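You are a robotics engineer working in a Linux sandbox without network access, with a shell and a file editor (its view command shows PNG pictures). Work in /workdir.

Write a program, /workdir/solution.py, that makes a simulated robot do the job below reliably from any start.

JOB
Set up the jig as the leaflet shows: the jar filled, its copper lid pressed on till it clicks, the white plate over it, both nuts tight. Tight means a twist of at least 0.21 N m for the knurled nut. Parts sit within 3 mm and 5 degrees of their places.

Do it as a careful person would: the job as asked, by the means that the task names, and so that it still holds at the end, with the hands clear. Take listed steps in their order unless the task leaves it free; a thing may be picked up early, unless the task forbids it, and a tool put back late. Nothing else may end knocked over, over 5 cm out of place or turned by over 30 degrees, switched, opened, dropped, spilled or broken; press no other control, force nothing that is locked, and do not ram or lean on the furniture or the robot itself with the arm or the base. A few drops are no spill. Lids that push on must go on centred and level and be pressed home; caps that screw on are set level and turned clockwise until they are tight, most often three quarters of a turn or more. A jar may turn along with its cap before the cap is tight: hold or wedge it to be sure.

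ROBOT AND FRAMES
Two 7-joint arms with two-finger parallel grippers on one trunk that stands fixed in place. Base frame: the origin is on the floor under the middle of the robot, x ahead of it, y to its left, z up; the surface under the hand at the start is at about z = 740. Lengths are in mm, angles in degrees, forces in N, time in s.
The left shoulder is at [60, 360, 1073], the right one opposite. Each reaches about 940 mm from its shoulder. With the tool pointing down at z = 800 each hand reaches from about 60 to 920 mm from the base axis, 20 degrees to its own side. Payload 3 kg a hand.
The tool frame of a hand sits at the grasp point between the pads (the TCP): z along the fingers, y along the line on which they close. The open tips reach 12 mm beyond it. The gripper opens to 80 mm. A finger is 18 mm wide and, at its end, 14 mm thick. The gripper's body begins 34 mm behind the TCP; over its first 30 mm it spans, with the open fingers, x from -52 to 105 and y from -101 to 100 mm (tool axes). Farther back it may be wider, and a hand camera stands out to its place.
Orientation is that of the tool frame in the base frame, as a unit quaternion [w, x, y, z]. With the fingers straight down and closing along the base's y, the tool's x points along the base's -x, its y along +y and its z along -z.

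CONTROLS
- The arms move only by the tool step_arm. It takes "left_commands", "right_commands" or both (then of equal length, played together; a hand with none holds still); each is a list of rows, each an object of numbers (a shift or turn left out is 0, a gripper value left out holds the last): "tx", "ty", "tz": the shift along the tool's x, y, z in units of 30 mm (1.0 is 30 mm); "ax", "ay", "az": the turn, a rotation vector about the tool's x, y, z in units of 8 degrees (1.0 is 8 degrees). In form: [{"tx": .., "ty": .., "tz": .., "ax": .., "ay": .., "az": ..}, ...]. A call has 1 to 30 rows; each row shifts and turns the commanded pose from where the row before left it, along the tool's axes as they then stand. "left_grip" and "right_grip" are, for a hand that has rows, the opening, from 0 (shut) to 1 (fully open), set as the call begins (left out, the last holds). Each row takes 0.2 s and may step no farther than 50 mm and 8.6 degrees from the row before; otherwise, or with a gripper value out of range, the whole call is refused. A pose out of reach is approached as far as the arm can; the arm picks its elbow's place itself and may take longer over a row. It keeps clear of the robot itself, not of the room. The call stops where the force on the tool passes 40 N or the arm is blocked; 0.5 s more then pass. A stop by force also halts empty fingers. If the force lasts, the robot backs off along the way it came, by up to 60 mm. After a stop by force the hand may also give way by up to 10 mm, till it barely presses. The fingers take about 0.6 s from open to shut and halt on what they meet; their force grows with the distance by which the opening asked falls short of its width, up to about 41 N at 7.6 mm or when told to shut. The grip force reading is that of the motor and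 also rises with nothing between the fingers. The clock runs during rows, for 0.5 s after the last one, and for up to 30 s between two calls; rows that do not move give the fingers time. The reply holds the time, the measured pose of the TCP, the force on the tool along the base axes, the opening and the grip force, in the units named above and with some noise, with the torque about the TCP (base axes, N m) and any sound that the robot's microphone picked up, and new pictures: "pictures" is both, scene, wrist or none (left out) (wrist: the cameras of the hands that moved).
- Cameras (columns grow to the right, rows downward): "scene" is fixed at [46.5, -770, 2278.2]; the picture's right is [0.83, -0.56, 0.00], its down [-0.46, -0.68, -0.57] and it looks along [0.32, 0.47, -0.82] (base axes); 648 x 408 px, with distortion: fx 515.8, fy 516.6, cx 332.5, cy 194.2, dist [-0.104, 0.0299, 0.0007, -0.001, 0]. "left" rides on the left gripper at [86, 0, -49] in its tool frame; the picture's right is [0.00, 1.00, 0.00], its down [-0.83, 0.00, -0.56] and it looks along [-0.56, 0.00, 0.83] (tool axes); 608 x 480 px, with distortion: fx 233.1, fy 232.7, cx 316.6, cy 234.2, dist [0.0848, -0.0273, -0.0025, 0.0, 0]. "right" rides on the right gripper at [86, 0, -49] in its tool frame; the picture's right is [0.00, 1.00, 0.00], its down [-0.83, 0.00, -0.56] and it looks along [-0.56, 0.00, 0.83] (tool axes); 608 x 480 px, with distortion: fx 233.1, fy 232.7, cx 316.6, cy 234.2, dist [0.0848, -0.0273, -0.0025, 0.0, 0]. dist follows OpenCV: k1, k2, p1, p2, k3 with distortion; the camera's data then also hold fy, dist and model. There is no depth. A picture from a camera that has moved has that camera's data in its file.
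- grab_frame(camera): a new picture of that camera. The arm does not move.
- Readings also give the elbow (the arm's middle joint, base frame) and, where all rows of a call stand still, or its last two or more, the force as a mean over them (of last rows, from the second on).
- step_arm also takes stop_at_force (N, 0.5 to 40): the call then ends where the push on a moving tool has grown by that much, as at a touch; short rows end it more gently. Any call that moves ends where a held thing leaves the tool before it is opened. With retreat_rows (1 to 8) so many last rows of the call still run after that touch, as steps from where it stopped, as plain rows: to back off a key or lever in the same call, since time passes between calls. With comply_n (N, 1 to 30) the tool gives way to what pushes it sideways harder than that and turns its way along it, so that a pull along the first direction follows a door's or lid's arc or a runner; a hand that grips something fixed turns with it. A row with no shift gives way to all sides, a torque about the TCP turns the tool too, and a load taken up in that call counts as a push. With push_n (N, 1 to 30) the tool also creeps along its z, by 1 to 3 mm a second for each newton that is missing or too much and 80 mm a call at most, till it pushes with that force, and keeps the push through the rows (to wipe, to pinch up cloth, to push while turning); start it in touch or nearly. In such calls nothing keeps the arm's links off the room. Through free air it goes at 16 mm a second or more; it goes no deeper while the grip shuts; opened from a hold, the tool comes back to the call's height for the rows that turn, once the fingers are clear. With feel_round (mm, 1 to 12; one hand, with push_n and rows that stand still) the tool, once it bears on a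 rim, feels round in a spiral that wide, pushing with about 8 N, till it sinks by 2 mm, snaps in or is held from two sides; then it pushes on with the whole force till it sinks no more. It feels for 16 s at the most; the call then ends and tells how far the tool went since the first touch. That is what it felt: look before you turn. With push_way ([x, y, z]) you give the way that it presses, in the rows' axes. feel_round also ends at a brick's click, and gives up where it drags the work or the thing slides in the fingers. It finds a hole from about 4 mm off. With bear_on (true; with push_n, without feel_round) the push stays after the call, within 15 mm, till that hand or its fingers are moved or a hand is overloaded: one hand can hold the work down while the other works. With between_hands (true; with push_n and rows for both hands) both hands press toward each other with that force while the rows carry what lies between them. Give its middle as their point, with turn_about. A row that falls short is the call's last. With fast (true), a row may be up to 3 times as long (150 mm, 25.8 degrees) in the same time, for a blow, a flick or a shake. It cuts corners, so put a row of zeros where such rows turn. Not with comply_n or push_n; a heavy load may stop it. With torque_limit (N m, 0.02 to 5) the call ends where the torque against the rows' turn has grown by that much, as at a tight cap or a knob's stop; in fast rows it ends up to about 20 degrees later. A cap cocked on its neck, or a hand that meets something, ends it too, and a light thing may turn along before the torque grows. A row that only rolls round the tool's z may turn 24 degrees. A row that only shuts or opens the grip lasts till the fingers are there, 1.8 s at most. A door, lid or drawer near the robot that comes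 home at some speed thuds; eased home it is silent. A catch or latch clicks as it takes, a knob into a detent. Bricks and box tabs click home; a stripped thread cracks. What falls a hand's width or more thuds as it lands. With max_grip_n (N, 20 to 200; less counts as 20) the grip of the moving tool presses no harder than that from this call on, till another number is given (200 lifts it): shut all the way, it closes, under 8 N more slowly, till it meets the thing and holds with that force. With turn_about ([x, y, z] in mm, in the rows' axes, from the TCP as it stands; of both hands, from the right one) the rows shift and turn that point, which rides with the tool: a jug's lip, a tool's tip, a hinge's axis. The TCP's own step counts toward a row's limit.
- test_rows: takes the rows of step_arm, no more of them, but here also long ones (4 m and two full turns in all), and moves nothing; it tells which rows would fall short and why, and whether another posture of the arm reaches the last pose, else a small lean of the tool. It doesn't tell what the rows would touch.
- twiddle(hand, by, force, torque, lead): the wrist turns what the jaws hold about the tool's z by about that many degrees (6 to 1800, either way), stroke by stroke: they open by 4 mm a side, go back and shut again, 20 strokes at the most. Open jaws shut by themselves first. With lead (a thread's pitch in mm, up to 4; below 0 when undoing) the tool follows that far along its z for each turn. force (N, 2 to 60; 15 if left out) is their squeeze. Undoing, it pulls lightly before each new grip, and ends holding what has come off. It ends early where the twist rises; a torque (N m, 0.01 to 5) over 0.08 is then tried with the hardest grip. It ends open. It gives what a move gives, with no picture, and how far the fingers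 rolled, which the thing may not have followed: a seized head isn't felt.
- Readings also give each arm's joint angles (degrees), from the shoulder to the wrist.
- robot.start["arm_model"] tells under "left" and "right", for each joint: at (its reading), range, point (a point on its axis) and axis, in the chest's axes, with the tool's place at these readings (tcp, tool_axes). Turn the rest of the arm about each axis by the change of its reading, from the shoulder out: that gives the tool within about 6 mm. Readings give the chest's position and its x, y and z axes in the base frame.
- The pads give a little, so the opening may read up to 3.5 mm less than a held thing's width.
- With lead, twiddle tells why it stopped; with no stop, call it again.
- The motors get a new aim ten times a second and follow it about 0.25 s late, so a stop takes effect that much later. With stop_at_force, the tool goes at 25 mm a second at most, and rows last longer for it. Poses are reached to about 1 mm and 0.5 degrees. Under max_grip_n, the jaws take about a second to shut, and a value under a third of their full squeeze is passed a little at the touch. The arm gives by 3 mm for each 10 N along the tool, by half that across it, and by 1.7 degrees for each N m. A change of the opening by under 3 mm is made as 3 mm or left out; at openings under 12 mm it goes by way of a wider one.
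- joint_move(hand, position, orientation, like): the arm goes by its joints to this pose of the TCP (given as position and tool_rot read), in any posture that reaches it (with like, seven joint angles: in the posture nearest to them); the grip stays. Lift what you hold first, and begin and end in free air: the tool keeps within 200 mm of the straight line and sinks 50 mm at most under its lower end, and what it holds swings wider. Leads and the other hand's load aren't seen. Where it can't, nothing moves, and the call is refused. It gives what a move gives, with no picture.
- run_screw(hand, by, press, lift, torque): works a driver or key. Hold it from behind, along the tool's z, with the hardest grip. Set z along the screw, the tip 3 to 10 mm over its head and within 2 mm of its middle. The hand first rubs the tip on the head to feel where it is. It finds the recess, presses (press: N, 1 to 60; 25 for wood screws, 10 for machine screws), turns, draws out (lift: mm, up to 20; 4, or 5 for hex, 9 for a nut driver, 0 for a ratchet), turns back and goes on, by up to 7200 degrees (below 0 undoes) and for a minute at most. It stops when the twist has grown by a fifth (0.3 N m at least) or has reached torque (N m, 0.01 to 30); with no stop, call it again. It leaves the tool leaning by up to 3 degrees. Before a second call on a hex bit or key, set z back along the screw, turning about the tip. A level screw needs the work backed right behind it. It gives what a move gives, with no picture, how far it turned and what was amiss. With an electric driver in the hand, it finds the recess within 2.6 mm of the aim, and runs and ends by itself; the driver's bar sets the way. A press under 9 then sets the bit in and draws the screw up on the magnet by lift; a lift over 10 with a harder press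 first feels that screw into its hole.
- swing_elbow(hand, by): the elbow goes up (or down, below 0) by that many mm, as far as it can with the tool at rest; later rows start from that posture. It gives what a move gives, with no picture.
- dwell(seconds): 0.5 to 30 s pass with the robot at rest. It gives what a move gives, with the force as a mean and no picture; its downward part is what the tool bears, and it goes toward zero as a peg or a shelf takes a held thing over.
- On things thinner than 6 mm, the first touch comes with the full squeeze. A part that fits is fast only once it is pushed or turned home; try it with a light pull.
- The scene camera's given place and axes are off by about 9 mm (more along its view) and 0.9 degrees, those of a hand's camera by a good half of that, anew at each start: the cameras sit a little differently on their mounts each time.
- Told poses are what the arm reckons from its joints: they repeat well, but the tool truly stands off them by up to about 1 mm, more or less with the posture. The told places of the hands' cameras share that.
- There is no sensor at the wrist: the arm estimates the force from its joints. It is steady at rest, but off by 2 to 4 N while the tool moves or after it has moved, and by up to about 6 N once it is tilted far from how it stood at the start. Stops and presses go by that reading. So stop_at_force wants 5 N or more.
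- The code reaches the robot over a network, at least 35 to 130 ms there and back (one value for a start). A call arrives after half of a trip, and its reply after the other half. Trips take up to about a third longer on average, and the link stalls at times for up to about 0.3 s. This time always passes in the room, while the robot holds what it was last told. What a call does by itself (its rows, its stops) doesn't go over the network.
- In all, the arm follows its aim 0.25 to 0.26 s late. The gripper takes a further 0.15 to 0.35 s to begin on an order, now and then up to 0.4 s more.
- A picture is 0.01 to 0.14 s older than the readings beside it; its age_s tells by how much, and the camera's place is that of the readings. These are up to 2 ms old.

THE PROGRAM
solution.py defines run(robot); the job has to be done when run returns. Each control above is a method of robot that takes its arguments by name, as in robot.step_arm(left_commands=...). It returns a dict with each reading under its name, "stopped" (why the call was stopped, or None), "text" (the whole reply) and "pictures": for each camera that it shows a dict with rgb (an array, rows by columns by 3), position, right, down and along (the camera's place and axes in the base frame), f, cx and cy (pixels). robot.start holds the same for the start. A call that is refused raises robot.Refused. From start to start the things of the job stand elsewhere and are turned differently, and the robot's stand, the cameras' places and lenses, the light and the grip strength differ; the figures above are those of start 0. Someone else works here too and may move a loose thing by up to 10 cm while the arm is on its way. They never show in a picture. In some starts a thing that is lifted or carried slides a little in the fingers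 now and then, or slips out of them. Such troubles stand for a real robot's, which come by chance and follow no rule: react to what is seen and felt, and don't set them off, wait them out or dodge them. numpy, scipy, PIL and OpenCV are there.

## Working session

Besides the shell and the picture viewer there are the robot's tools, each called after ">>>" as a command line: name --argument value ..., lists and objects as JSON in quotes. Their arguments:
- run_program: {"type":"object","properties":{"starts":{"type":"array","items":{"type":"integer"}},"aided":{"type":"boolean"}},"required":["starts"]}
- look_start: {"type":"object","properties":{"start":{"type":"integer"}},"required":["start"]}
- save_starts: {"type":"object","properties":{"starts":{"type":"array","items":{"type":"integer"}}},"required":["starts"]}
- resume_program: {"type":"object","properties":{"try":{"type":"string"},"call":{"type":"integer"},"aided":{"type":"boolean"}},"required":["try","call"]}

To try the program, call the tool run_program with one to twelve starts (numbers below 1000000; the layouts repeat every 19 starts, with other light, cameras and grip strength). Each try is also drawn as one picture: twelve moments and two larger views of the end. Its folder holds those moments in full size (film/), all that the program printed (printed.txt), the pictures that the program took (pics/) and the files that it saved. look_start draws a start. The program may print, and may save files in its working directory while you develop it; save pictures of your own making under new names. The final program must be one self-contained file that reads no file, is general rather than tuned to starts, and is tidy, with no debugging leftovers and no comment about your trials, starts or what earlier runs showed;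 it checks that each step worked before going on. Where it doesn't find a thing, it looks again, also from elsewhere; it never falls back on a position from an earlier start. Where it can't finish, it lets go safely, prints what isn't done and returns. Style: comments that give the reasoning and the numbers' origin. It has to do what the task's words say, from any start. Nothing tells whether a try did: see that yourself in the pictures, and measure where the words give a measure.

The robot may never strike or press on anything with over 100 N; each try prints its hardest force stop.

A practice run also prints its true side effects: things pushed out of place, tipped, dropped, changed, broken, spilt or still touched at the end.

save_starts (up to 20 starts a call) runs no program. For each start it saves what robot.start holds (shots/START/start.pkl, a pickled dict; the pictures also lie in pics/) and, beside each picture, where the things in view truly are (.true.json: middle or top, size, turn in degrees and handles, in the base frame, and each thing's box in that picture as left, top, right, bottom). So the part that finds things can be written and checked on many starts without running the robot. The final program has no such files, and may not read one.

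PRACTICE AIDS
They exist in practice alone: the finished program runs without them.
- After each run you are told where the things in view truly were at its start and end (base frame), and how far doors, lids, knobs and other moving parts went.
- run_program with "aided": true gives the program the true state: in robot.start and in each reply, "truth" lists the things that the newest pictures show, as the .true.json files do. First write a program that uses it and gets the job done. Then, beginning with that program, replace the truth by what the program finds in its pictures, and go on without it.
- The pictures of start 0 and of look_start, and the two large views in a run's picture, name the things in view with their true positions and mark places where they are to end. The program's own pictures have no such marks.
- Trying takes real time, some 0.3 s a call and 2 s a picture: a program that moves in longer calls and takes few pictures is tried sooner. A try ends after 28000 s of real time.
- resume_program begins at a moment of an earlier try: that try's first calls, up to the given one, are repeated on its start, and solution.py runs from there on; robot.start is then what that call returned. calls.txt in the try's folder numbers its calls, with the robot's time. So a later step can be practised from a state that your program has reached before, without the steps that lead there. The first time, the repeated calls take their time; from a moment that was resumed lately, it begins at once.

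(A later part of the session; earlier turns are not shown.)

```bash
cd /workdir; cat src/p4.py
```

```text
# ---------------------------------------------------------------------------
# The arms
# ---------------------------------------------------------------------------
TIP = 12.0                      # the finger tips reach this far past the TCP
TIP_GAP = 1.5                   # and stay this far over what a part lies on, as heights are known to 1 mm
TRAVEL = STUD_TOP + 35          # at this height of the TCP an empty, upright hand clears the studs
ROW_MM, ROW_DEGREES = 36.0, 7.0     # a row may be 50 mm and 8.6 degrees at the most
CARRY_MM = 14.0                 # with a load, 70 mm a second: what is lost at speed skids or topples
CARRY_GAP = 24.0                # from this height a lost part falls clear of the fingers and is not tripped by them
STILL = [{}]


class Arm:
    """One arm. step_arm's rows are relative, so the pose last asked for is kept here."""

    def __init__(self, robot, name):
        self.robot, self.name, self.side = robot, name, 1 if name == "left" else -1
        self.shoulder = np.array([60.0, 360.0 * self.side, 1073.0])
        self.mid_yaw = -60.0 * self.side    # the last joint turns 140 degrees either way from here
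        self.mount, self.jig, self.camera_offsets, self.clicks = np.zeros(6), None, [], 0
        self.read(robot.start)
        self.anchor()
        self.plain_joints = self.joints

    def read(self, reply):
        w, x, y, z = self.quaternion = list(reply[self.name + "_tool_rot"])
        self.joints = list(reply[self.name + "_joint angles"])
        self.axes = Rotation.from_quat([x, y, z, w]).as_matrix()
        self.position = np.array(reply[self.name + "_position"], float)
        self.force = np.array(reply[self.name + "_ft_force"], float)
        self.torque = np.array(reply[self.name + "_wrist_torque"], float)
        self.width = reply[self.name + "_gripper_width"]
        self.stopped, self.text = reply.get("stopped") or "", reply.get("text", "")
        self.clicks += "snap" in self.text or "click" in self.text

    def anchor(self):
        """Take the measured pose as the one asked for: so it is after a stop or a felt move."""
        self.aim, self.angles = self.position.copy(), tool_angles(self.axes, self.mid_yaw)

    def play(self, rows, opening=None, **options):
        options[self.name + "_commands"] = rows
        if opening is not None:
            options[self.name + "_grip"] = float(np.clip(opening / 80, 0, 1))
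        self.read(self.robot.step_arm(**options))

    def follow(self, points, angles, opening=None, **options):
        """One row for each of these poses. Gives False if something stopped the arm on its way.

        The yaw is never wrapped, so that the wrist stays within its range.
        """
        start, frames, rows = self.aim, tool_axes(*np.vstack([self.angles, angles]).T), []
        for axes, following, way in zip(frames, frames[1:], np.diff(np.vstack([start, points]), axis=0)):
            twist = Rotation.from_matrix(axes.T @ following).as_rotvec(degrees=True)
            rows.append(dict(zip(("tx", "ty", "tz", "ax", "ay", "az"), map(float, [*axes.T @ way / 30, *twist / 8]))))
        for first in range(0, len(rows), 30):
            self.play(rows[first:first + 30], opening, **options)
            if "as much as was asked" in self.stopped:
                # After a touch the aim lies on the line, as far as the tool got.
                way = unit(points[-1] - start)
                self.aim = start + way * ((self.position - start) @ way)
                return False
            # A row on the way may fall a little short, as where the wrist bends back to its stop, and the later ones make it up.
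            if self.stopped or ("out of reach" in self.text and np.linalg.norm(self.position - points[first:first + 30][-1]) > 2):
                self.anchor()
                return False
        self.aim, self.angles = np.array(points[-1], float), np.array(angles[-1], float)
        return True

    def move(self, position, angles=None, step=ROW_MM, **options):
        """A straight line, bent toward the shoulder where it leaves the arm's reach."""
        angles = self.angles if angles is None else angles
        n = int(max(np.linalg.norm(position - self.aim) / step, np.linalg.norm(angles - self.angles) / ROW_DEGREES)) + 1
        points, angles = np.linspace(self.aim, position, n + 1)[1:], np.linspace(self.angles, angles, n + 1)[1:]
        for i in range(n - 1):
            points[i] = self.within_reach(points[i], tool_axes(*angles[i]), 4)
        return self.follow(points, angles, **options)

    def settle(self, position, angles, within=0.3):
        """A short move in free air; then take out what it missed by (friction leaves up to 1 mm)."""
        for attempt in range(4):
            skew = np.degrees(Rotation.from_matrix(self.axes.T @ tool_axes(*angles)).magnitude())
            if apart(self.position, position) < within and abs(self.position[2] - position[2]) < 1.5 and skew < 0.6:
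                break
            if attempt:
                self.anchor()
            if not self.move(position, angles, step=15):
                break

    def lower(self, z, force=7.0):
        """Go straight down to z, unless something is touched first. Gives True at a touch."""
        return not self.move(at(self.aim, z), step=4.5 if self.aim[2] - z > 40 else 3.2, stop_at_force=force)

    def rise(self, z, step=ROW_MM):
        if self.aim[2] < z - 0.5:
            self.move(self.within_reach(at(self.aim, z), self.axes, 3), step=step)

    def wound_up(self):
        """Where the upper arm stands upright, joints 1 and 3 can drift against each other to their stops at 164."""
        return max(abs(self.joints[0]), abs(self.joints[2])) > 90

    def unwind(self):
        with contextlib.suppress(self.robot.Refused):
            self.read(self.robot.joint_move(hand=self.name, position=list(map(float, self.position)),
                                            orientation=self.quaternion, like=self.plain_joints))
        self.anchor()

    def jaws(self, opening, force=200.0):
        self.play(STILL, opening, max_grip_n=force)

    def press(self, force, rows, **options):
        """Push straight down, however the tool leans."""
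        self.play(STILL * rows, push_n=force, push_way=list(map(float, -UP @ self.axes)), **options)
        self.anchor()

    def look(self):
        """A picture. Its told place is off the told TCP by a steady 1 to 2 mm, which is taken out."""
        picture = self.robot.grab_frame(camera=self.name)["pictures"][self.name]
        self.camera_offsets.append(picture["position"] - self.position - self.axes @ CAMERA_IN_TOOL)
        place = picture["position"] - np.median(self.camera_offsets, 0)
        return View(dict(picture, position=place), self.mount, self.width)

    def wrist(self, position, axes):
        """By the robot's arm_model the wrist lies 207 mm behind the TCP and 88 mm to the side, toward the arm."""
        z = axes[..., 2]
        d = self.shoulder - position
        return position - 207 * z + 88 * unit(d - z * np.sum(d * z, -1, keepdims=True))

    def forearm(self, position, axes):
        """The middles of the FOREARM's balls. The arm's two links are about 360 mm each, and the elbow is held high."""
        wrist = self.wrist(position, axes)
        half = np.linalg.norm(wrist - self.shoulder, axis=-1, keepdims=True) / 2
        elbow = (wrist + self.shoulder) / 2 + 0.7 * np.sqrt(np.maximum(360 ** 2 - half ** 2, 0)) * UP
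        inward = self.side * unit(np.cross(wrist - position, axes[..., 2]))
        return wrist[..., None, :] + FOREARM[:, :2] @ np.stack([unit(elbow - wrist), inward], -2)

    def spare_reach(self, position, axes):
        """How far the arm is from being stretched out: the wrist gets at most 719 mm from the shoulder."""
        return 719 - np.linalg.norm(self.wrist(position, axes) - self.shoulder, axis=-1)

    def within_reach(self, position, axes, spare):
        position = np.array(position, float)
        while self.spare_reach(position, axes) < spare and apart(position, self.shoulder) > 100:
            position -= 2 * unit(at(position - self.shoulder, 0))
        return position

    def yaws(self, step, through=0.0):
        """The yaws that the wrist can take, in steps that pass through a given one."""
        yaws = through + step * np.arange(-np.ceil(540 / step), np.ceil(540 / step))
        return yaws[abs(yaws - self.mid_yaw) < 138]

    def awkwardness(self, position, axes, yaw, opening, obstacles, least_gap=1.0):
        """The cost of coming straight down to a pose; infinite if that cannot be."""
        swing = abs(yaw - self.mid_yaw)
        spare = self.spare_reach(np.array([position, at(position, max(position[2], TRAVEL + 20))]), axes).min()
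        if spare < 5 or swing > 138:
            return np.inf
        fingers, body = clearances(position, axes, opening, obstacles)
        high = obstacles[obstacles[:, 2] > position[2]]
        body = np.min(np.linalg.norm(high[:, None] - self.forearm(position, axes), axis=-1) - FOREARM[:, 2], initial=body)
        if fingers < least_gap or body < 4:
            return np.inf
        return (max(10 / max(fingers, 1) - 1, 0) + max(18 / (body - 2) - 1, 0) + max(30 / spare - 1, 0)
                + (swing / 110) ** 4 + 0.001 * abs(yaw))


# The hand behind the fingers as boxes in the tool frame (low and high corner).
HAND = np.array([[[-26, -101, -175], [26, 101, -35]],       # body
                 [[-56, -18, -88], [-25, 18, -40]],         # block opposite the camera
                 [[25, -20, -120], [110, 20, -46]],         # camera and its bracket
                 [[-47, -22, -280], [47, 22, -105]],        # the round flange, as two boxes
                 [[-38, -40, -280], [38, 40, -105]]])
# The forearm as balls: how far from the wrist toward the elbow, how far toward the other arm (it bulges that way), radius.
FOREARM = np.array([(0, 0, 90), (0, 95, 62), (70, 90, 58), (140, 75, 55), (210, 0, 70)])


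def hang(axes):
    """How far the finger tips, and the rest of the hand, hang under the TCP."""
    return (-TIP * axes[2, 2] + 9.5 * abs(axes[2, 0]),
            -np.minimum(HAND[:, 0] * axes[2], HAND[:, 1] * axes[2]).sum(1).min())


def outside_by(gaps):
    """Signed distance from a box, given how far a point lies outside it along each axis."""
    return np.linalg.norm(np.maximum(gaps, 0), axis=-1) + np.minimum(gaps.max(-1), 0)


def clearances(position, axes, opening, obstacles):
    """The gaps from the fingers, and from the rest of the hand, to the obstacles or the table."""
    tips, lowest = position[2] - np.array(hang(axes))
    tips -= (opening / 2 + 14.5) * abs(axes[2, 1])
    if tips < TABLE or lowest < TABLE:
        return -1, -1
    local = (obstacles[obstacles[:, 2] > lowest - 18] - position) @ axes
    body = outside_by(np.maximum(HAND[:, 0, None] - local, local - HAND[:, 1, None])).min(initial=50)
    # What lies lower than the tips is not in the fingers' way. A finger is 14.5 mm
    # thick at its end and slants outward to 26 mm at its root.
    local = (obstacles[obstacles[:, 2] > tips - 0.5] - position) @ axes
    x, y, z = abs(local[:, 0]), abs(local[:, 1]) - opening / 2, local[:, 2]
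    across = np.maximum(-y, y - np.interp(z, (-21, -4), (26, 14.5)))
    fingers = outside_by(np.c_[x - np.interp(z, (-21, -19), (11, 9)), across, np.maximum(z - TIP, -40 - z)])
    return fingers.min(initial=50), min(body, lowest - TABLE)


def hand_points(opening):
    """Points some 20 mm apart on the fingers and on the front faces of the hand's boxes."""
    points = [[(x, side * (opening / 2 + y), z) for x in (-9, 9) for side in (1, -1) for y, z in ((0, TIP), (14, TIP), (26, -21))]]
    for low, high in HAND:
        xs, ys = (np.linspace(a, b, int((b - a) / 22) + 2) for a, b in zip(low[:2], high[:2]))
        points.append([(x, y, high[2]) for x in xs for y in ys])
        points.append([(x, y, max(low[2], high[2] - 40)) for x in xs[[0, -1]] for y in ys])
    return np.vstack(points)


# ---------------------------------------------------------------------------
# Grips
# ---------------------------------------------------------------------------
# Near the table the camera allows a lean of 28 degrees one way, the block opposite it 45 the other.
PITCHES = (0, 10, -10, 18, -18, 25, -25, 28, -32, -40, -44, -52)
# The jaws' opening while they hold each part; the pads give about a millimetre.
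HELD_WIDTH = {"ring": 11.2, "jar": 1.6, "bundle": 42.0, "lid": 71.2, "spacer": 19.0,
              "plate": 57.6, "washer": 23.2, "nut": 28.8}
# The opening on the way to a part, and a narrow one for letting it go and for cramped places.
OPENINGS = {"ring": (28, 20), "jar": (24, 16), "bundle": (62, 47), "lid": (50, 50), "spacer": (32, 25),
            "plate": (80, 68), "washer": (36, 29), "nut": (42, 35)}


class Grip:
    """How a part is held: the TCP and the tool's axes in the part's frame, spun so that the jaws close along y."""

    def __init__(self, arm, kind, yaw, lean, offset, cost=0.0):
        self.arm, self.kind, self.yaw, self.lean, self.cost = arm, kind, yaw, lean, cost + 0.12 * abs(lean)
        self.offset, self.stance = np.array(offset, float), tool_axes(0, lean)
        self.opening, self.release = OPENINGS[kind]

    def pose(self, foot, yaw, axis=UP):
        """The TCP and the tool's axes that put the part there."""
        frame = frame_about(axis, yaw)
        return foot + frame @ self.offset, frame @ self.stance

    def on(self, part):
        """The TCP and the tool's angles that take the part."""
        position, axes = self.pose(part.foot, self.yaw, part.axis)
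        return position, tool_angles(axes, self.yaw)

    def holding(self, part):
        """Take note of how the part really sits in the hand."""
        self.offset, self.stance = (self.arm.position - part.foot) @ part.axes, part.axes.T @ self.arm.axes

    def held(self):
        """The part as the hand should now be holding it."""
        frame = self.arm.axes @ self.stance.T
        return Part(self.kind, self.arm.position - frame @ self.offset, frame)


def grips_on(part, arm):
    """All ways in which an arm might take a part as it lies."""
    kind, lowest = part.kind, part.surface()[:, 2].min()
    if kind == "plate":
        yaws = arm.yaws(180, part.yaw)
    else:
        yaws = arm.yaws(7.5 if abs(part.axis[2]) > 0.5 else 180, bearing(part.axis) if part.tilt > 3 else 0)
    for pitch, yaw in itertools.product(PITCHES, yaws):
        frame = frame_about(part.axis, yaw)
        lean = wrap(pitch + np.degrees(np.arctan2(-frame[2, 0], frame[2, 2])))
        if abs(frame[2, 1]) > 0.4 or (abs(lean) > 46 and kind in ("ring", "jar", "lid", "plate")):
            continue
        low = max(hang(tool_axes(0, lean))[0], TIP) + TIP_GAP
        if kind == "ring":          # by its wall, high enough for the inner finger to clear the disc
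            offsets = [(0, side * (part.radius - RING_WALL / 2), low + 4.3) for side in (1, -1)]
        elif kind == "jar":         # too wide for the jaws: by its rim
            offsets = [(0, side * (part.radius - 1), part.height - 8) for side in (1, -1)]
        elif kind == "lid":         # from inside, as fingers outside would meet the jar
            offsets = [(0, 0, low + 1.8)]
        elif kind == "plate":
            offsets = [(0, 0, z) for z in (low - 2.5, low)]
        elif kind == "bundle" and part.tilt < 20:   # by its very top, which ends 28 mm under the jar's rim
            offsets = [(x - 7 * np.sin(np.radians(lean)), 0, part.height + 1) for x in (-4, 4)]
        else:                       # on its axis, and higher where the tips would meet what it lies on
            height = {"bundle": 98, "spacer": 19 if part.tilt < 20 else 14, "washer": 4, "nut": 14.8 if part.tilt < 20 else 11}[kind]
            lift = lowest + max(hang(tool_axes(0, pitch))[0], TIP) + TIP_GAP - (part.foot + height * part.axis)[2]
            offsets = [height * UP + max(lift, 0) * frame[2]]
            # Beside the base or another part the fingers may have to stand a little off the middle, or higher.
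            for shift in [4 * heading(yaw), -4 * heading(yaw)] + [6.5 * UP] * (kind == "spacer" and part.tilt < 20):
                yield Grip(arm, kind, yaw, lean, offsets[0] + shift @ frame, 3)
        for offset in offsets:
            yield Grip(arm, kind, yaw, lean, offset)


def low_way(grip, goal, angles, cloud, risk):
    """Rows that carry a held part to a pose, round things rather than over them, so that a fall is short.

    The way is a Bezier curve, found by random search, that keeps 13 mm from all in the cloud.
    risk(points) weighs a fall there. Gives the TCP's places and the tool's angles.
    """
    arm, cell, margin = grip.arm, 4.0, 13.0
    corner = np.array([WORK_X[0], WORK_Y[0]]) - 200
    heights = np.full((int(np.ptp(WORK_X) / cell) + 100, int(np.ptp(WORK_Y) / cell) + 100), TABLE + CARRY_GAP - margin, np.float32)

    def cells(points):
        return tuple(np.clip((points[..., i] - corner[i]) / cell, 0, heights.shape[i] - 1).astype(int) for i in (0, 1))

    np.maximum.at(heights, cells(cloud), cloud[:, 2])
    heights = cv2.dilate(heights, (np.linalg.norm(kernel_grid(margin, cell), axis=-1) <= margin + 1).astype(np.uint8))

    t = np.linspace(0, 1, 70)[:, None]
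    turns = arm.angles + (angles - arm.angles) * np.interp(t, (0.05, 0.6), (0, 1))
    frames = tool_axes(*turns.T)
    part = (SKIN[grip.kind] - grip.offset) @ grip.stance
    part = part[np.unique(np.round(part * (1, 1, 0.3) / 7), axis=0, return_index=True)[1]]
    part = np.vstack([part, ((SKIN[grip.kind][SKIN[grip.kind][:, 2] == 0] - grip.offset) @ grip.stance)[::2]])
    body = np.vstack([hand_points(HELD_WIDTH[grip.kind]), part]) @ frames.transpose(0, 2, 1)
    straight = arm.aim + t * (goal - arm.aim)
    underside = np.array([(x, y, -0.6) for x in (-0.7, 0, 0.7) for y in (-0.7, 0, 0.7)])
    forearm = (arm.forearm(straight, frames) - straight[:, None])[:, :, None] + FOREARM[:, 2, None, None] * underside
    body, foot = np.concatenate([body, forearm.reshape(len(t), -1, 3)], 1), frames @ (-grip.offset @ grip.stance)

    def way(via):
        flat = (1 - t) ** 3 * arm.aim[:2] + 3 * t * (1 - t) * ((1 - t) * via[0] + t * via[1]) + t ** 3 * goal[:2]
        least = np.max(heights[cells(flat[:, None] + body[..., :2])] - body[..., 2], 1) + margin
        least[[0, -1]] = np.maximum(least[[0, -1]], (arm.aim[2] + margin, goal[2]))
        gone = np.r_[0, np.cumsum(np.linalg.norm(np.diff(flat, axis=0), axis=1))]
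        points = np.c_[flat, np.max(least - 4 * abs(gone - gone[:, None]), 1)]      # slopes of 4 to 1 at most
        return np.vstack([arm.aim, points, goal])

    def cost(via):
        points = way(via)
        under = np.vstack([foot[:1], foot]) + (points[1:] + points[:-1]) / 2
        lengths = np.linalg.norm(np.diff(points, axis=0), axis=1)
        overreach = np.maximum(5 - arm.spare_reach(points[1:-1], frames), 0)
        return lengths @ (1 + risk(under) * (under[:, 2] - TABLE) / 30) + 200 * overreach.sum()

    via, rng = np.linspace(arm.aim[:2], goal[:2], 4)[1:3], np.random.default_rng(0)
    for spread, n in ((250, 150), (140, 50), (90, 30), (50, 30), (25, 30)):
        via = min([via, *(via + rng.normal(0, spread, (n, 2, 2)))], key=cost)
    return in_rows(way(via), np.vstack([arm.angles, turns, angles]))


def in_rows(points, angles):
    """The fewest rows, each of the length that a row may have, that stay within 3 mm of a way."""
    fine = np.linspace(0, len(points) - 1, 12 * len(points) - 11)
    points, angles = (np.array([np.interp(fine, range(len(a)), c) for c in a.T]).T for a in (points, angles))
    kept = [0]
    for i in range(1, len(points)):
        chord, between = points[i] - points[kept[-1]], points[kept[-1]:i] - points[kept[-1]]
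        if i > kept[-1] + 1 and (np.linalg.norm(chord) > CARRY_MM or np.linalg.norm(angles[i] - angles[kept[-1]]) > ROW_DEGREES
                                 or np.linalg.norm(np.cross(between, unit(chord)), axis=1).max() > 3):
            kept.append(i - 1)
    kept = kept[1:] + [len(points) - 1]
    return points[kept], angles[kept]
```

```bash
cd /workdir; sed -n 1,420p src/p5.py
```

```text
# ---------------------------------------------------------------------------
# What is where
# ---------------------------------------------------------------------------
class Bench:
    """The jig, the leaflet, the plate's rest, the parts that are in place and those that lie loose."""

    def __init__(self, jig, leaflet):
        self.jig, self.leaflet, self.rest = jig, leaflet, None
        self.loose, self.placed = [], []
        self.needed = {"ring": 1, "jar": 1, "bundle": 3, "lid": 1, "spacer": 2, "plate": 1, "washer": 2, "nut": 2}

    def in_place(self, kind):
        return [p for p in self.placed if p.kind == kind]

    def missing(self):
        return {k: n - sum(p.kind == k for p in self.loose + self.placed) for k, n in self.needed.items()}

    def over_base(self, points, margin=0.0):
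        return np.all(abs((points[..., :2] - self.jig.centre[:2]) @ spin(self.jig.yaw)[:2, :2]) < np.add(BASE_HALF, margin), -1)

    def cloud(self, but=None):
        """Points on everything that the hand has to keep clear of."""
        jig = self.jig
        clouds = [block(at(jig.centre, TABLE), BASE_HALF, BASE_TOP - TABLE, jig.yaw), self.leaflet.points]
        for side in (1, -1):
            clouds += [tube(at(jig.post(side), BASE_TOP), POST_RADIUS, SHOULDER - BASE_TOP),
                       tube(at(jig.post(side), SHOULDER), STUD_RADIUS, STUD_TOP - SHOULDER)]
        if self.rest:
            clouds.append(block(at(self.rest.foot, TABLE), REST_HALF, REST_HEIGHT, self.rest.yaw))
        for part in self.loose + self.placed:
            if part is not but:
                clouds.append(part.surface())
            if part.kind == "plate" and part in self.placed:    # the hand comes from above: nothing under it is free
                rim = part.surface()[np.any(abs(SKIN["plate"][:, :2]) == PLATE_HALF, 1)][::4]
                clouds += [rim - drop * UP for drop in range(20, 140, 20)]
        return np.vstack(clouds)

    def obstacles(self, near, but=None):
        cloud = self.cloud(but)
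        # The hand widens upward: low things matter only near the fingers.
        return cloud[np.linalg.norm(cloud[:, :2] - near[:2], axis=1) < 190 + 0.7 * (cloud[:, 2] - TABLE)]

    def ground(self, points):
        """The height of the flat top that a part would come to rest on there."""
        z = np.where(self.over_base(points), BASE_TOP, TABLE)
        z[np.linalg.norm(points[..., :2] - self.jig.centre[:2], axis=-1) < DISC_RADIUS] = DISC_TOP
        for part in self.placed + self.loose:
            top = {"jar": JAR_FLOOR, "lid": 1.5, "plate": part.height}.get(part.kind)
            if top and part.tilt < 3:
                z = np.where(part.covers(points, -2), np.maximum(z, part.foot[2] + top), z)
        return z

    def risk(self, points):
        """The weight of a fall there: on the jig or behind it a part is hard to get at, near the table's edge it is lost."""
        ahead = points[:, 0] - self.jig.centre[0]
        return 1 + 2 * self.over_base(points, 10) + np.maximum(-130 - ahead, 0) / 20 + np.maximum(ahead - 30, 0) / 25

    def in_sight(self, part, view):
        """Whether nothing stands between the camera and a part."""
        ray = np.linspace(part.middle, view.place, 60)
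        return cKDTree(self.cloud(but=part)).query(ray[ray[:, 2] > part.middle[2] + 8])[0].min(initial=99) > 12

    def add(self, part, views):
        part = part.raised(TABLE)
        if part.kind == "jar":
            part = with_label(part, views_of(part.middle, views, 8))
        if part.kind == "plate" and abs(part.foot[2] - TABLE - REST_HEIGHT) < 3 and not self.rest:
            self.rest = part
        self.loose.append(part)

    def recheck(self, views, centre, radius):
        """Forget the loose parts near a place that the views no longer show where they were."""
        for part in list(self.loose):
            near = [v for v in views_of(part.middle, views) if self.in_sight(part, v)]
            if len(near) >= 2 and apart(part.middle, centre) < radius:
                fitted, share = fit_part(part, near, 3)
                if share < 0.85 * ENOUGH[part.kind][1] or apart(fitted.middle, part.middle) > 3:
                    self.loose.remove(part)

    def strays(self, views, centre, radius, kind):
        """Patches of a kind's colour near a place that nothing known explains, the likeliest first."""
        def free(grid):
            return ~np.any([self.leaflet.covers(grid), self.over_base(grid, 1) & (COLOUR[kind] == "dark") & (self.ground(grid) < 800)]
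                           + [p.covers(grid, 1) for p in self.loose + self.placed if COLOUR[p.kind] == COLOUR[kind]], 0)

        spots = spot_parts(views, kind, [(c - radius, c + radius) for c in centre[:2]], free, self.ground)
        return [(score, guess) for score, guess in spots if score > 0.6 * ENOUGH[kind][0]]

    def clear_spots(self, part, arm):
        """A few places on the table, near a part and within an arm's easy reach, with room for it and the hand."""
        spots = table_grid((-150, 121), (-520, 521), 15.0).reshape(-1, 2) + self.jig.centre[:2]
        room = cKDTree(self.cloud(but=part)[:, :2]).query(spots)[0] - max(part.radius, part.height / 2)
        cost = (300 / np.clip(room, 1, 110) + 0.004 * np.linalg.norm(spots - part.middle[:2], axis=1)
                + 0.02 * np.maximum(np.linalg.norm(spots - arm.shoulder[:2], axis=1) - 660, 0)
                + 0.03 * np.maximum(self.jig.centre[0] - 110 - spots[:, 0], 0))     # the table's edge is near
        return [(100 - score, at(spot, TABLE)) for score, spot in peaks(100 - cost, spots, 80, 60, 3)]


# ---------------------------------------------------------------------------
# Handling the parts
# ---------------------------------------------------------------------------
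class Retry(Exception):
    """A step went wrong in a way that a fresh look at a place may mend."""

    def __init__(self, reason, place):
        super().__init__(reason)
        self.place = place


# A way of setting a part down: what it costs, where its foot goes, the hand's yaw, the part's axis.
Seat = collections.namedtuple("Seat", "cost foot yaw axis", defaults=[UP])


# A honeycomb of places to try, nearest first. The jaws centre a part between them, so it reaches farther along them.
DABS = sorted((np.array([1.5 * (i + j % 2 / 2), 1.3 * j, 0]) for i in range(-6, 7) for j in range(-3, 4)),
              key=lambda d: np.hypot(d[0] / 1.6, d[1]))[:40]


class Handler:
    def __init__(self, robot):
        self.robot = robot
        self.left, self.right = self.arms = Arm(robot, "left"), Arm(robot, "right")
        self.bench = self.working = self.grip = None
        self.doubted = False

    def note(self, *words):
        pass

    # ----- moving about --------------------------------------------------

    def park(self, arm):
        arm.rise(STUD_TOP + 50 + max(hang(arm.axes)))
        arm.move(np.array([640, 520 * arm.side, 1080.0]), np.zeros(3))

    def travel(self, arm, position, angles):
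        """With an empty hand: up, then across. One arm works at a time; the other waits by its shoulder."""
        if self.working is not arm:
            self.park(self.left if arm is self.right else self.right)
            self.working = arm
        for _ in range(2):
            if arm.wound_up():
                self.note("UNWIND", arm.joints)
                self.park(arm)
                arm.unwind()
                self.note("UNWOUND", arm.joints)
            clear = STUD_TOP + 23 + max(*hang(arm.axes), *hang(tool_axes(*angles)))
            arm.rise(clear)
            arrived = arm.move(at(position, max(position[2], clear)), np.array(angles, float), opening=80)
            if not arm.wound_up():
                break
        if not arrived:
            raise Retry(f"the {arm.name} arm was stopped ({arm.stopped or 'out of reach'})", position)

    # ----- looking -------------------------------------------------------

    def glance(self, arm, position, yaw):
        """A picture from there, or from as near as the arm reaches."""
        self.travel(arm, arm.within_reach(position, tool_axes(yaw), 12), (yaw, 0, 0))
        return arm.look()

    def get_bearings(self):
        """Find the jig, calibrate both cameras on it, and find the leaflet and the parts."""
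        spots = [spot_jig(View(self.robot.start["pictures"][a.name])) for a in self.arms]
        for arm, x, y in ((self.left, 600, 100), (self.right, 600, -200), (self.left, 600, 350)):
            if max(score for score, _ in spots) < 0.6:
                spots.append(spot_jig(self.glance(arm, (x, y, 1100), 0)))
        score, rough = max(spots, key=lambda s: s[0])
        if score < 0.45:
            raise Failed("the jig was not found")
        views, facing_leaflet = [], []
        for arm in self.arms:
            def tour(stops):
                return [self.glance(arm, rough.centre + (dx, dy * arm.side, z), yaw * arm.side).picture
                        for dx, dy, z, yaw in stops]

            pictures = tour(((-150, 40, 1090, 0), (-60, 0, 980, 0), (0, 0, 980, 70), (0, 60, 980, -90), (-20, 20, 980, -175)))
            arm.mount, arm.jig, share = calibrate(pictures)
            if share < 0.6:
                pictures += tour(((-30, 0, 1030, -135), (-30, 30, 1030, -45), (-30, 0, 1030, 35)))
                arm.mount, arm.jig, share = calibrate(pictures)
            if share < 0.5:
                raise Failed(f"the {arm.name} camera could not be calibrated")
            pictures += tour(((20, 250, 1000, -175), (0, 380, 1000, -90), (10, 260, 1000, 0), (-120, 260, 1000, 0)))
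            own = [View(p, arm.mount) for p in pictures]
            views += own
            facing_leaflet += own[:2] + own[-2:]
        self.bench = Bench(self.right.jig, Leaflet(facing_leaflet, self.right.jig))
        for part in find_parts(views, lambda g: self.bench.over_base(g, 1) | self.bench.leaflet.covers(g), self.bench.needed):
            self.bench.add(part, views)

    def nearer(self, place):
        return self.left if place[1] > self.bench.jig.centre[1] else self.right

    def look_round(self, arm, place, height):
        """Pictures from four sides, with the TCP at a height over a place or as near as it can get."""
        views, obstacles = [], self.bench.obstacles(place)
        for yaw in sorted(arm.mid_yaw + np.array([-120, -40, 40, 120]), reverse=bool(arm.angles[0] > arm.mid_yaw)):
            axes = tool_axes(yaw)
            above = arm.within_reach(at(place, max(height, TRAVEL + 20)), axes, 12)
            self.travel(arm, above, (yaw, 0, 0))
            for z in np.arange(height, TRAVEL, 20):
                if arm.awkwardness(at(above, z), axes, yaw, 80, obstacles, 15) < 3:
                    arm.move(at(above, z))
                    break
            views.append(arm.look())
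        return views

    def survey(self, centre, radius=200.0):
        """Look at an area from four sides, then closely at whatever might be a missing part."""
        bench = self.bench
        views = self.look_round(self.nearer(centre), centre, 1000)
        bench.recheck(views, centre, radius)
        for kind in SIZE:
            for score, guess in bench.strays(views, centre, radius, kind)[:3] if bench.missing()[kind] > 0 else ():
                if bench.missing()[kind] < 1 or any(p.covers(guess.middle) for p in bench.loose if p.kind == kind):
                    continue
                # From this height the part fills about a fifth of the picture, and the tips clear whatever is missing.
                height = max(1.6 * np.hypot(guess.radius, guess.height / 2), *(SIZE[k][1] + 10 for k, n in bench.missing().items() if n > 0))
                close = self.look_round(self.nearer(guess.foot), guess.foot, guess.foot[2] + 45 + height)
                rivals = [k for group in ALIKE if kind in group for k in group if bench.missing()[k] > 0]
                _, part, colour, share = max((any_pose(Part(k, guess.foot, guess.axes), close, bench.ground) for k in rivals), key=lambda f: f[0])
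                self.note("stray", part, f"z{part.middle[2]:.1f} t{part.tilt:.0f} spot {score:.2f} colour {colour:.2f} share {share:.2f} |",
                          *(f"{f[1].tilt:.0f}:{f[0]:.2f}" for f in any_pose.dbg))
                known = any(np.linalg.norm(p.middle - part.middle) < part.radius if p.kind == part.kind else
                            COLOUR[p.kind] == "copper" == COLOUR[part.kind] and np.linalg.norm(p.foot - part.foot) < 30
                            for p in bench.loose + bench.placed)
                if share > 0.75 * ENOUGH[part.kind][1] and colour > ENOUGH[part.kind][0] and not known:
                    bench.add(part, close)
        self.note("survey", centre, [f"{p} z{p.middle[2]:.0f} t{p.tilt:.0f}" for p in bench.loose if apart(p.foot, centre) < 270], {k: n for k, n in bench.missing().items() if n})

    def find_all(self, kind, near):
        """Search the table, from a place outward, for as long as a part of this kind is missing."""
        places = [self.bench.jig.centre + (dx, dy, 0) for dy in (-260, 260, 0, -520, 520) for dx in (-110, 130)]
        for place in sorted(places, key=lambda p: apart(p, near)):
            if self.bench.missing()[kind] > 0:
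                self.survey(place)

    # ----- planning ------------------------------------------------------

    def plan(self, parts, seats, snug=False):
        """The least awkward part, grip and seat. seats(grip, part) gives those to try, the best first for each yaw."""
        best, known, around = (np.inf, None, None, None), {}, {}

        def possible(grip, part):
            key = (grip.arm, round(grip.lean), *grip.offset.round(), part.kind == "jar" and grip.yaw)
            if key not in known:
                found = {}
                for seat in seats(grip, part):
                    spot = (*seat.foot[:2].round(), seat.yaw)
                    if spot not in found:
                        if spot[:2] not in around:
                            around[spot[:2]] = self.bench.obstacles(seat.foot, but=part if len(parts) == 1 else None)
                        # In a snug place the fingers may come to a touch, as they open by only 1 mm there.
                        cost = grip.arm.awkwardness(*grip.pose(*seat[1:]), seat.yaw, HELD_WIDTH[part.kind] + 2 if snug
                                                    else max(grip.release, HELD_WIDTH[part.kind]), around[spot[:2]], 0 if snug else 1)
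                        if cost < np.inf:
                            found[spot] = seat._replace(cost=seat.cost + cost * (0.2 if snug else 1))
                known[key] = list(found.values())
            return known[key]

        for part, arm in itertools.product(parts, self.arms):
            if apart(part.middle, arm.shoulder) > 1000:
                continue
            obstacles = self.bench.obstacles(part.middle, but=part)
            for posed in [part] + [part.reversed()] * (part.kind in REVERSIBLE and part.tilt > 60):
                for grip in sorted(grips_on(posed, arm), key=lambda g: g.cost):
                    # What lies far out leaves few ways of holding it, so it gets the first and roomiest seat.
                    cost = grip.cost + 0.05 * min(1000 - apart(part.middle, arm.shoulder), 230) * snug
                    if cost < best[0]:
                        pose = *grip.pose(posed.foot, grip.yaw, posed.axis), grip.yaw
                        pick = arm.awkwardness(*pose, grip.opening, obstacles)
                        if pick == np.inf:
                            pick, grip.opening = 3 + arm.awkwardness(*pose, grip.release, obstacles), grip.release
                        if clearances(*pose[:2], HELD_WIDTH[part.kind], obstacles)[0] < 0:     # they would close on something else too
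                            pick = np.inf
                        cost += pick
                    if cost < best[0]:
                        for seat in possible(grip, posed if posed is not part else part):
                            total = cost + seat.cost + 0.008 * abs(seat.yaw - grip.yaw) + 0.002 * apart(seat.foot, part.foot)
                            if total < best[0]:
                                best = (total, (part, posed), grip, seat)
        if best[1]:
            self.note("plan", best[1][1], f"tilt {best[1][1].tilt:.0f} cost {best[0]:.1f}", best[2].arm.name, f"yaw {best[2].yaw:.0f} lean {best[2].lean:.0f}", best[2].offset, best[3].foot, round(best[3].yaw), best[3].axis)
        return best

    # ----- taking and setting down ---------------------------------------

    def pick(self, known, part, grip):
        """Close in on a part and grip it, looking again at every stage as someone may have moved it."""
        arm, kind, bench = grip.arm, part.kind, self.bench
        tcp, angles = grip.on(part)
        self.travel(arm, at(tcp, TRAVEL + 20), angles)
        views, tilted = [], part.tilt % 180 > 0.5
        for stage in range(3):
            tcp, angles = grip.on(part)
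            if stage == 1:
                above = at(tcp, max(tcp[2] + 45, part.surface()[:, 2].max() + 25))
                arm.move(above, angles, opening=grip.opening)
                arm.settle(above, angles, 0.6)
            elif stage == 2 and arm.lower(tcp[2]) and arm.position[2] > tcp[2] + 1.5:
                bench.loose.remove(known)
                raise Retry(f"the hand met something over the {part}", part.middle)
            views.append(arm.look())
            fitted, share = fit_part(part, views, 5 if stage == 0 else 2, 1.0 if tilted else 0.7, 3 if tilted else 0.01)
            alone = fit_part(fitted, views[-1:], 1.5)[1]
            self.note("look", stage, fitted.middle, round(share, 2), round(alone, 2))
            if stage < 2 and (alone < 0.7 * ENOUGH[kind][1] or apart(fitted.middle, known.middle) > 8):
                bench.loose.remove(known)
                raise Retry(f"the {known} is not where it was", known.middle)
            if stage == 0 and not self.doubted:
                for other in bench.loose:
                    shown = colour_at(other, views[0]) if other is not known and apart(other.foot, tcp) < 260 else None
                    if shown is not None and shown < 0.2 and other.kind != "plate" and bench.in_sight(other, views[0]):
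                        self.doubted = True
                        raise Retry(f"the {other} is not where it was", other.middle)
            if alone > 0.7 * ENOUGH[kind][1]:
                if kind == "plate":
                    grip.yaw += wrap(fitted.yaw - grip.yaw, 180)
                part = fitted
        self.doubted = False
        tcp, angles = grip.on(part)
        arm.settle(at(tcp, arm.aim[2]), angles)
        arm.jaws(80 if kind == "lid" else 0, 20 if kind == "bundle" else 200)
        self.note("grip", arm.width, arm.position, arm.force)
        bench.loose.remove(known)
        if not self.holds(grip):
            arm.jaws(grip.opening)
            raise Retry(f"the jaws missed the {part}", part.middle)
        # The jaws centre the part between them, but along them it stays where it stood.
        grip.offset[[0, 2]] = ((arm.position - part.foot) @ frame_about(part.axis, grip.yaw))[[0, 2]]
        self.grip = grip

    def holds(self, grip):
        return (abs(grip.arm.width - HELD_WIDTH[grip.kind]) < {"jar": 1.1, "bundle": 5.0}.get(grip.kind, 3.0)
                and "left the tool" not in grip.arm.stopped)

    def check_held(self):
        grip = self.grip
        if not self.holds(grip):
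            self.grip, place = None, grip.held().middle
            self.note("SLIP", grip.kind, grip.arm.width, grip.held().foot, grip.arm.stopped[:30])
            grip.arm.jaws(grip.release)
            raise Retry(f"the {grip.kind} slipped from the fingers", place)

    def carry(self, seat, gap):
        """Carry the held part to `gap` over a seat. Gives the height of the TCP at which it sits there."""
        grip, bench = self.grip, self.bench
        arm = grip.arm

        def target():
            position, axes = grip.pose(*seat[1:])
            return position + gap * UP, tool_angles(axes, seat.yaw)

        for _ in range(3):
            way = low_way(grip, *target(), bench.cloud(), bench.risk)
            self.note("way", len(way[0]), "top", round(way[0][:, 2].max() - way[0][-1, 2]), "high rows", np.sum(way[0][:, 2] - grip.offset[2] > 800))
            arrived = arm.follow(*way)
            self.check_held()
            if arrived or arm.stopped:
                break
        if not arrived:
            raise Retry(f"the {arm.name} arm was stopped ({arm.stopped or 'out of reach'})", arm.position)
        if grip.kind != "bundle":
            self.look_at_load()
        arm.settle(*target(), 0.4)
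        self.check_held()
        return target()[0][2] - gap

    def look_at_load(self):
        """The part may have slid down in the fingers. The ring and the jar, pinched at one side, also sag or swivel."""
        grip, arm = self.grip, self.grip.arm
        held, view, pinched = grip.held(), arm.look(), grip.kind in ("ring", "jar")
        part, share = max((fit_part(Part(held.kind, held.foot - slide * UP, held.axes), [view], 3, 3, 3 if pinched else 0.01)
                           for slide in (0, 4, 8, 12)), key=lambda f: f[1])
        self.note("INHAND", grip.kind, held.middle, "seen", (part.foot - held.foot) @ spin(arm.angles[0]), round(part.tilt, 1), round(share, 2))
        if share > ENOUGH[grip.kind][1] and (pinched or part.foot[2] < held.foot[2] - 3):
            grip.holding(part if pinched else Part(held.kind, at(held.foot, part.foot[2]), held.axes))

    def lower_into(self, z, slack, over, play):
        """Lower the held part to z, or till it rests. If it catches on the way, dab round for the way in.

        Rubbing it round would twist it in the fingers. play is how far (mm) it may be off and still go in.
        """
        arm = self.grip.arm
        middle, angles, dabs = arm.aim.copy(), arm.angles.copy(), enumerate(DABS)
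        while arm.lower(z - over) and arm.position[2] > z + slack:
            self.check_held()
            caught = arm.position[2]
            self.note("caught", arm.position, round(caught - z, 1))
            for n, dab in dabs:
                spot = middle + play * spin(angles[0]) @ dab
                # 4 mm past the touch is a push of about 6 N. The plate may also be out of line by half a degree.
                way = [at(arm.aim, caught + 3)] * 2 + [at(spot, caught + h) for h in (3, 3, 0, -4)]
                arm.follow(way, [angles + (0.5 * ((n + 1) % 3 - 1), 0, 0)] * 6)
                self.check_held()
                if arm.position[2] < caught - 2.6:
                    self.note("dabbed", n, dab, arm.position)
                    break
            else:
                raise Retry(f"the {self.grip.kind} did not go in", arm.position)
        self.check_held()
        self.note("touch", arm.position, round(arm.position[2] - z, 1), arm.force)

    def let_go(self, aside=None):
        grip, self.grip = self.grip, None
        grip.arm.jaws(grip.release)
        self.note("released", grip.arm.width)
        if aside is not None:
            grip.arm.move(grip.arm.aim + aside, step=3)
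        grip.arm.rise(grip.arm.aim[2] + 25, step=13)
        grip.arm.anchor()       # a push leaves the pose asked for deeper than the one measured

    def table_seats(self, grip, part, leans, spots):
        """Ways of setting a part on the table with its axis leaning by given angles."""
        for (cost, spot), lean in itertools.product(spots, leans):
            depth = -(SKIN[part.kind] @ turn([0, lean, 0])[2]).min()
            for yaw in grip.arm.yaws(15):
                axis = spin(yaw) @ turn([0, lean, 0])[:, 2]
```

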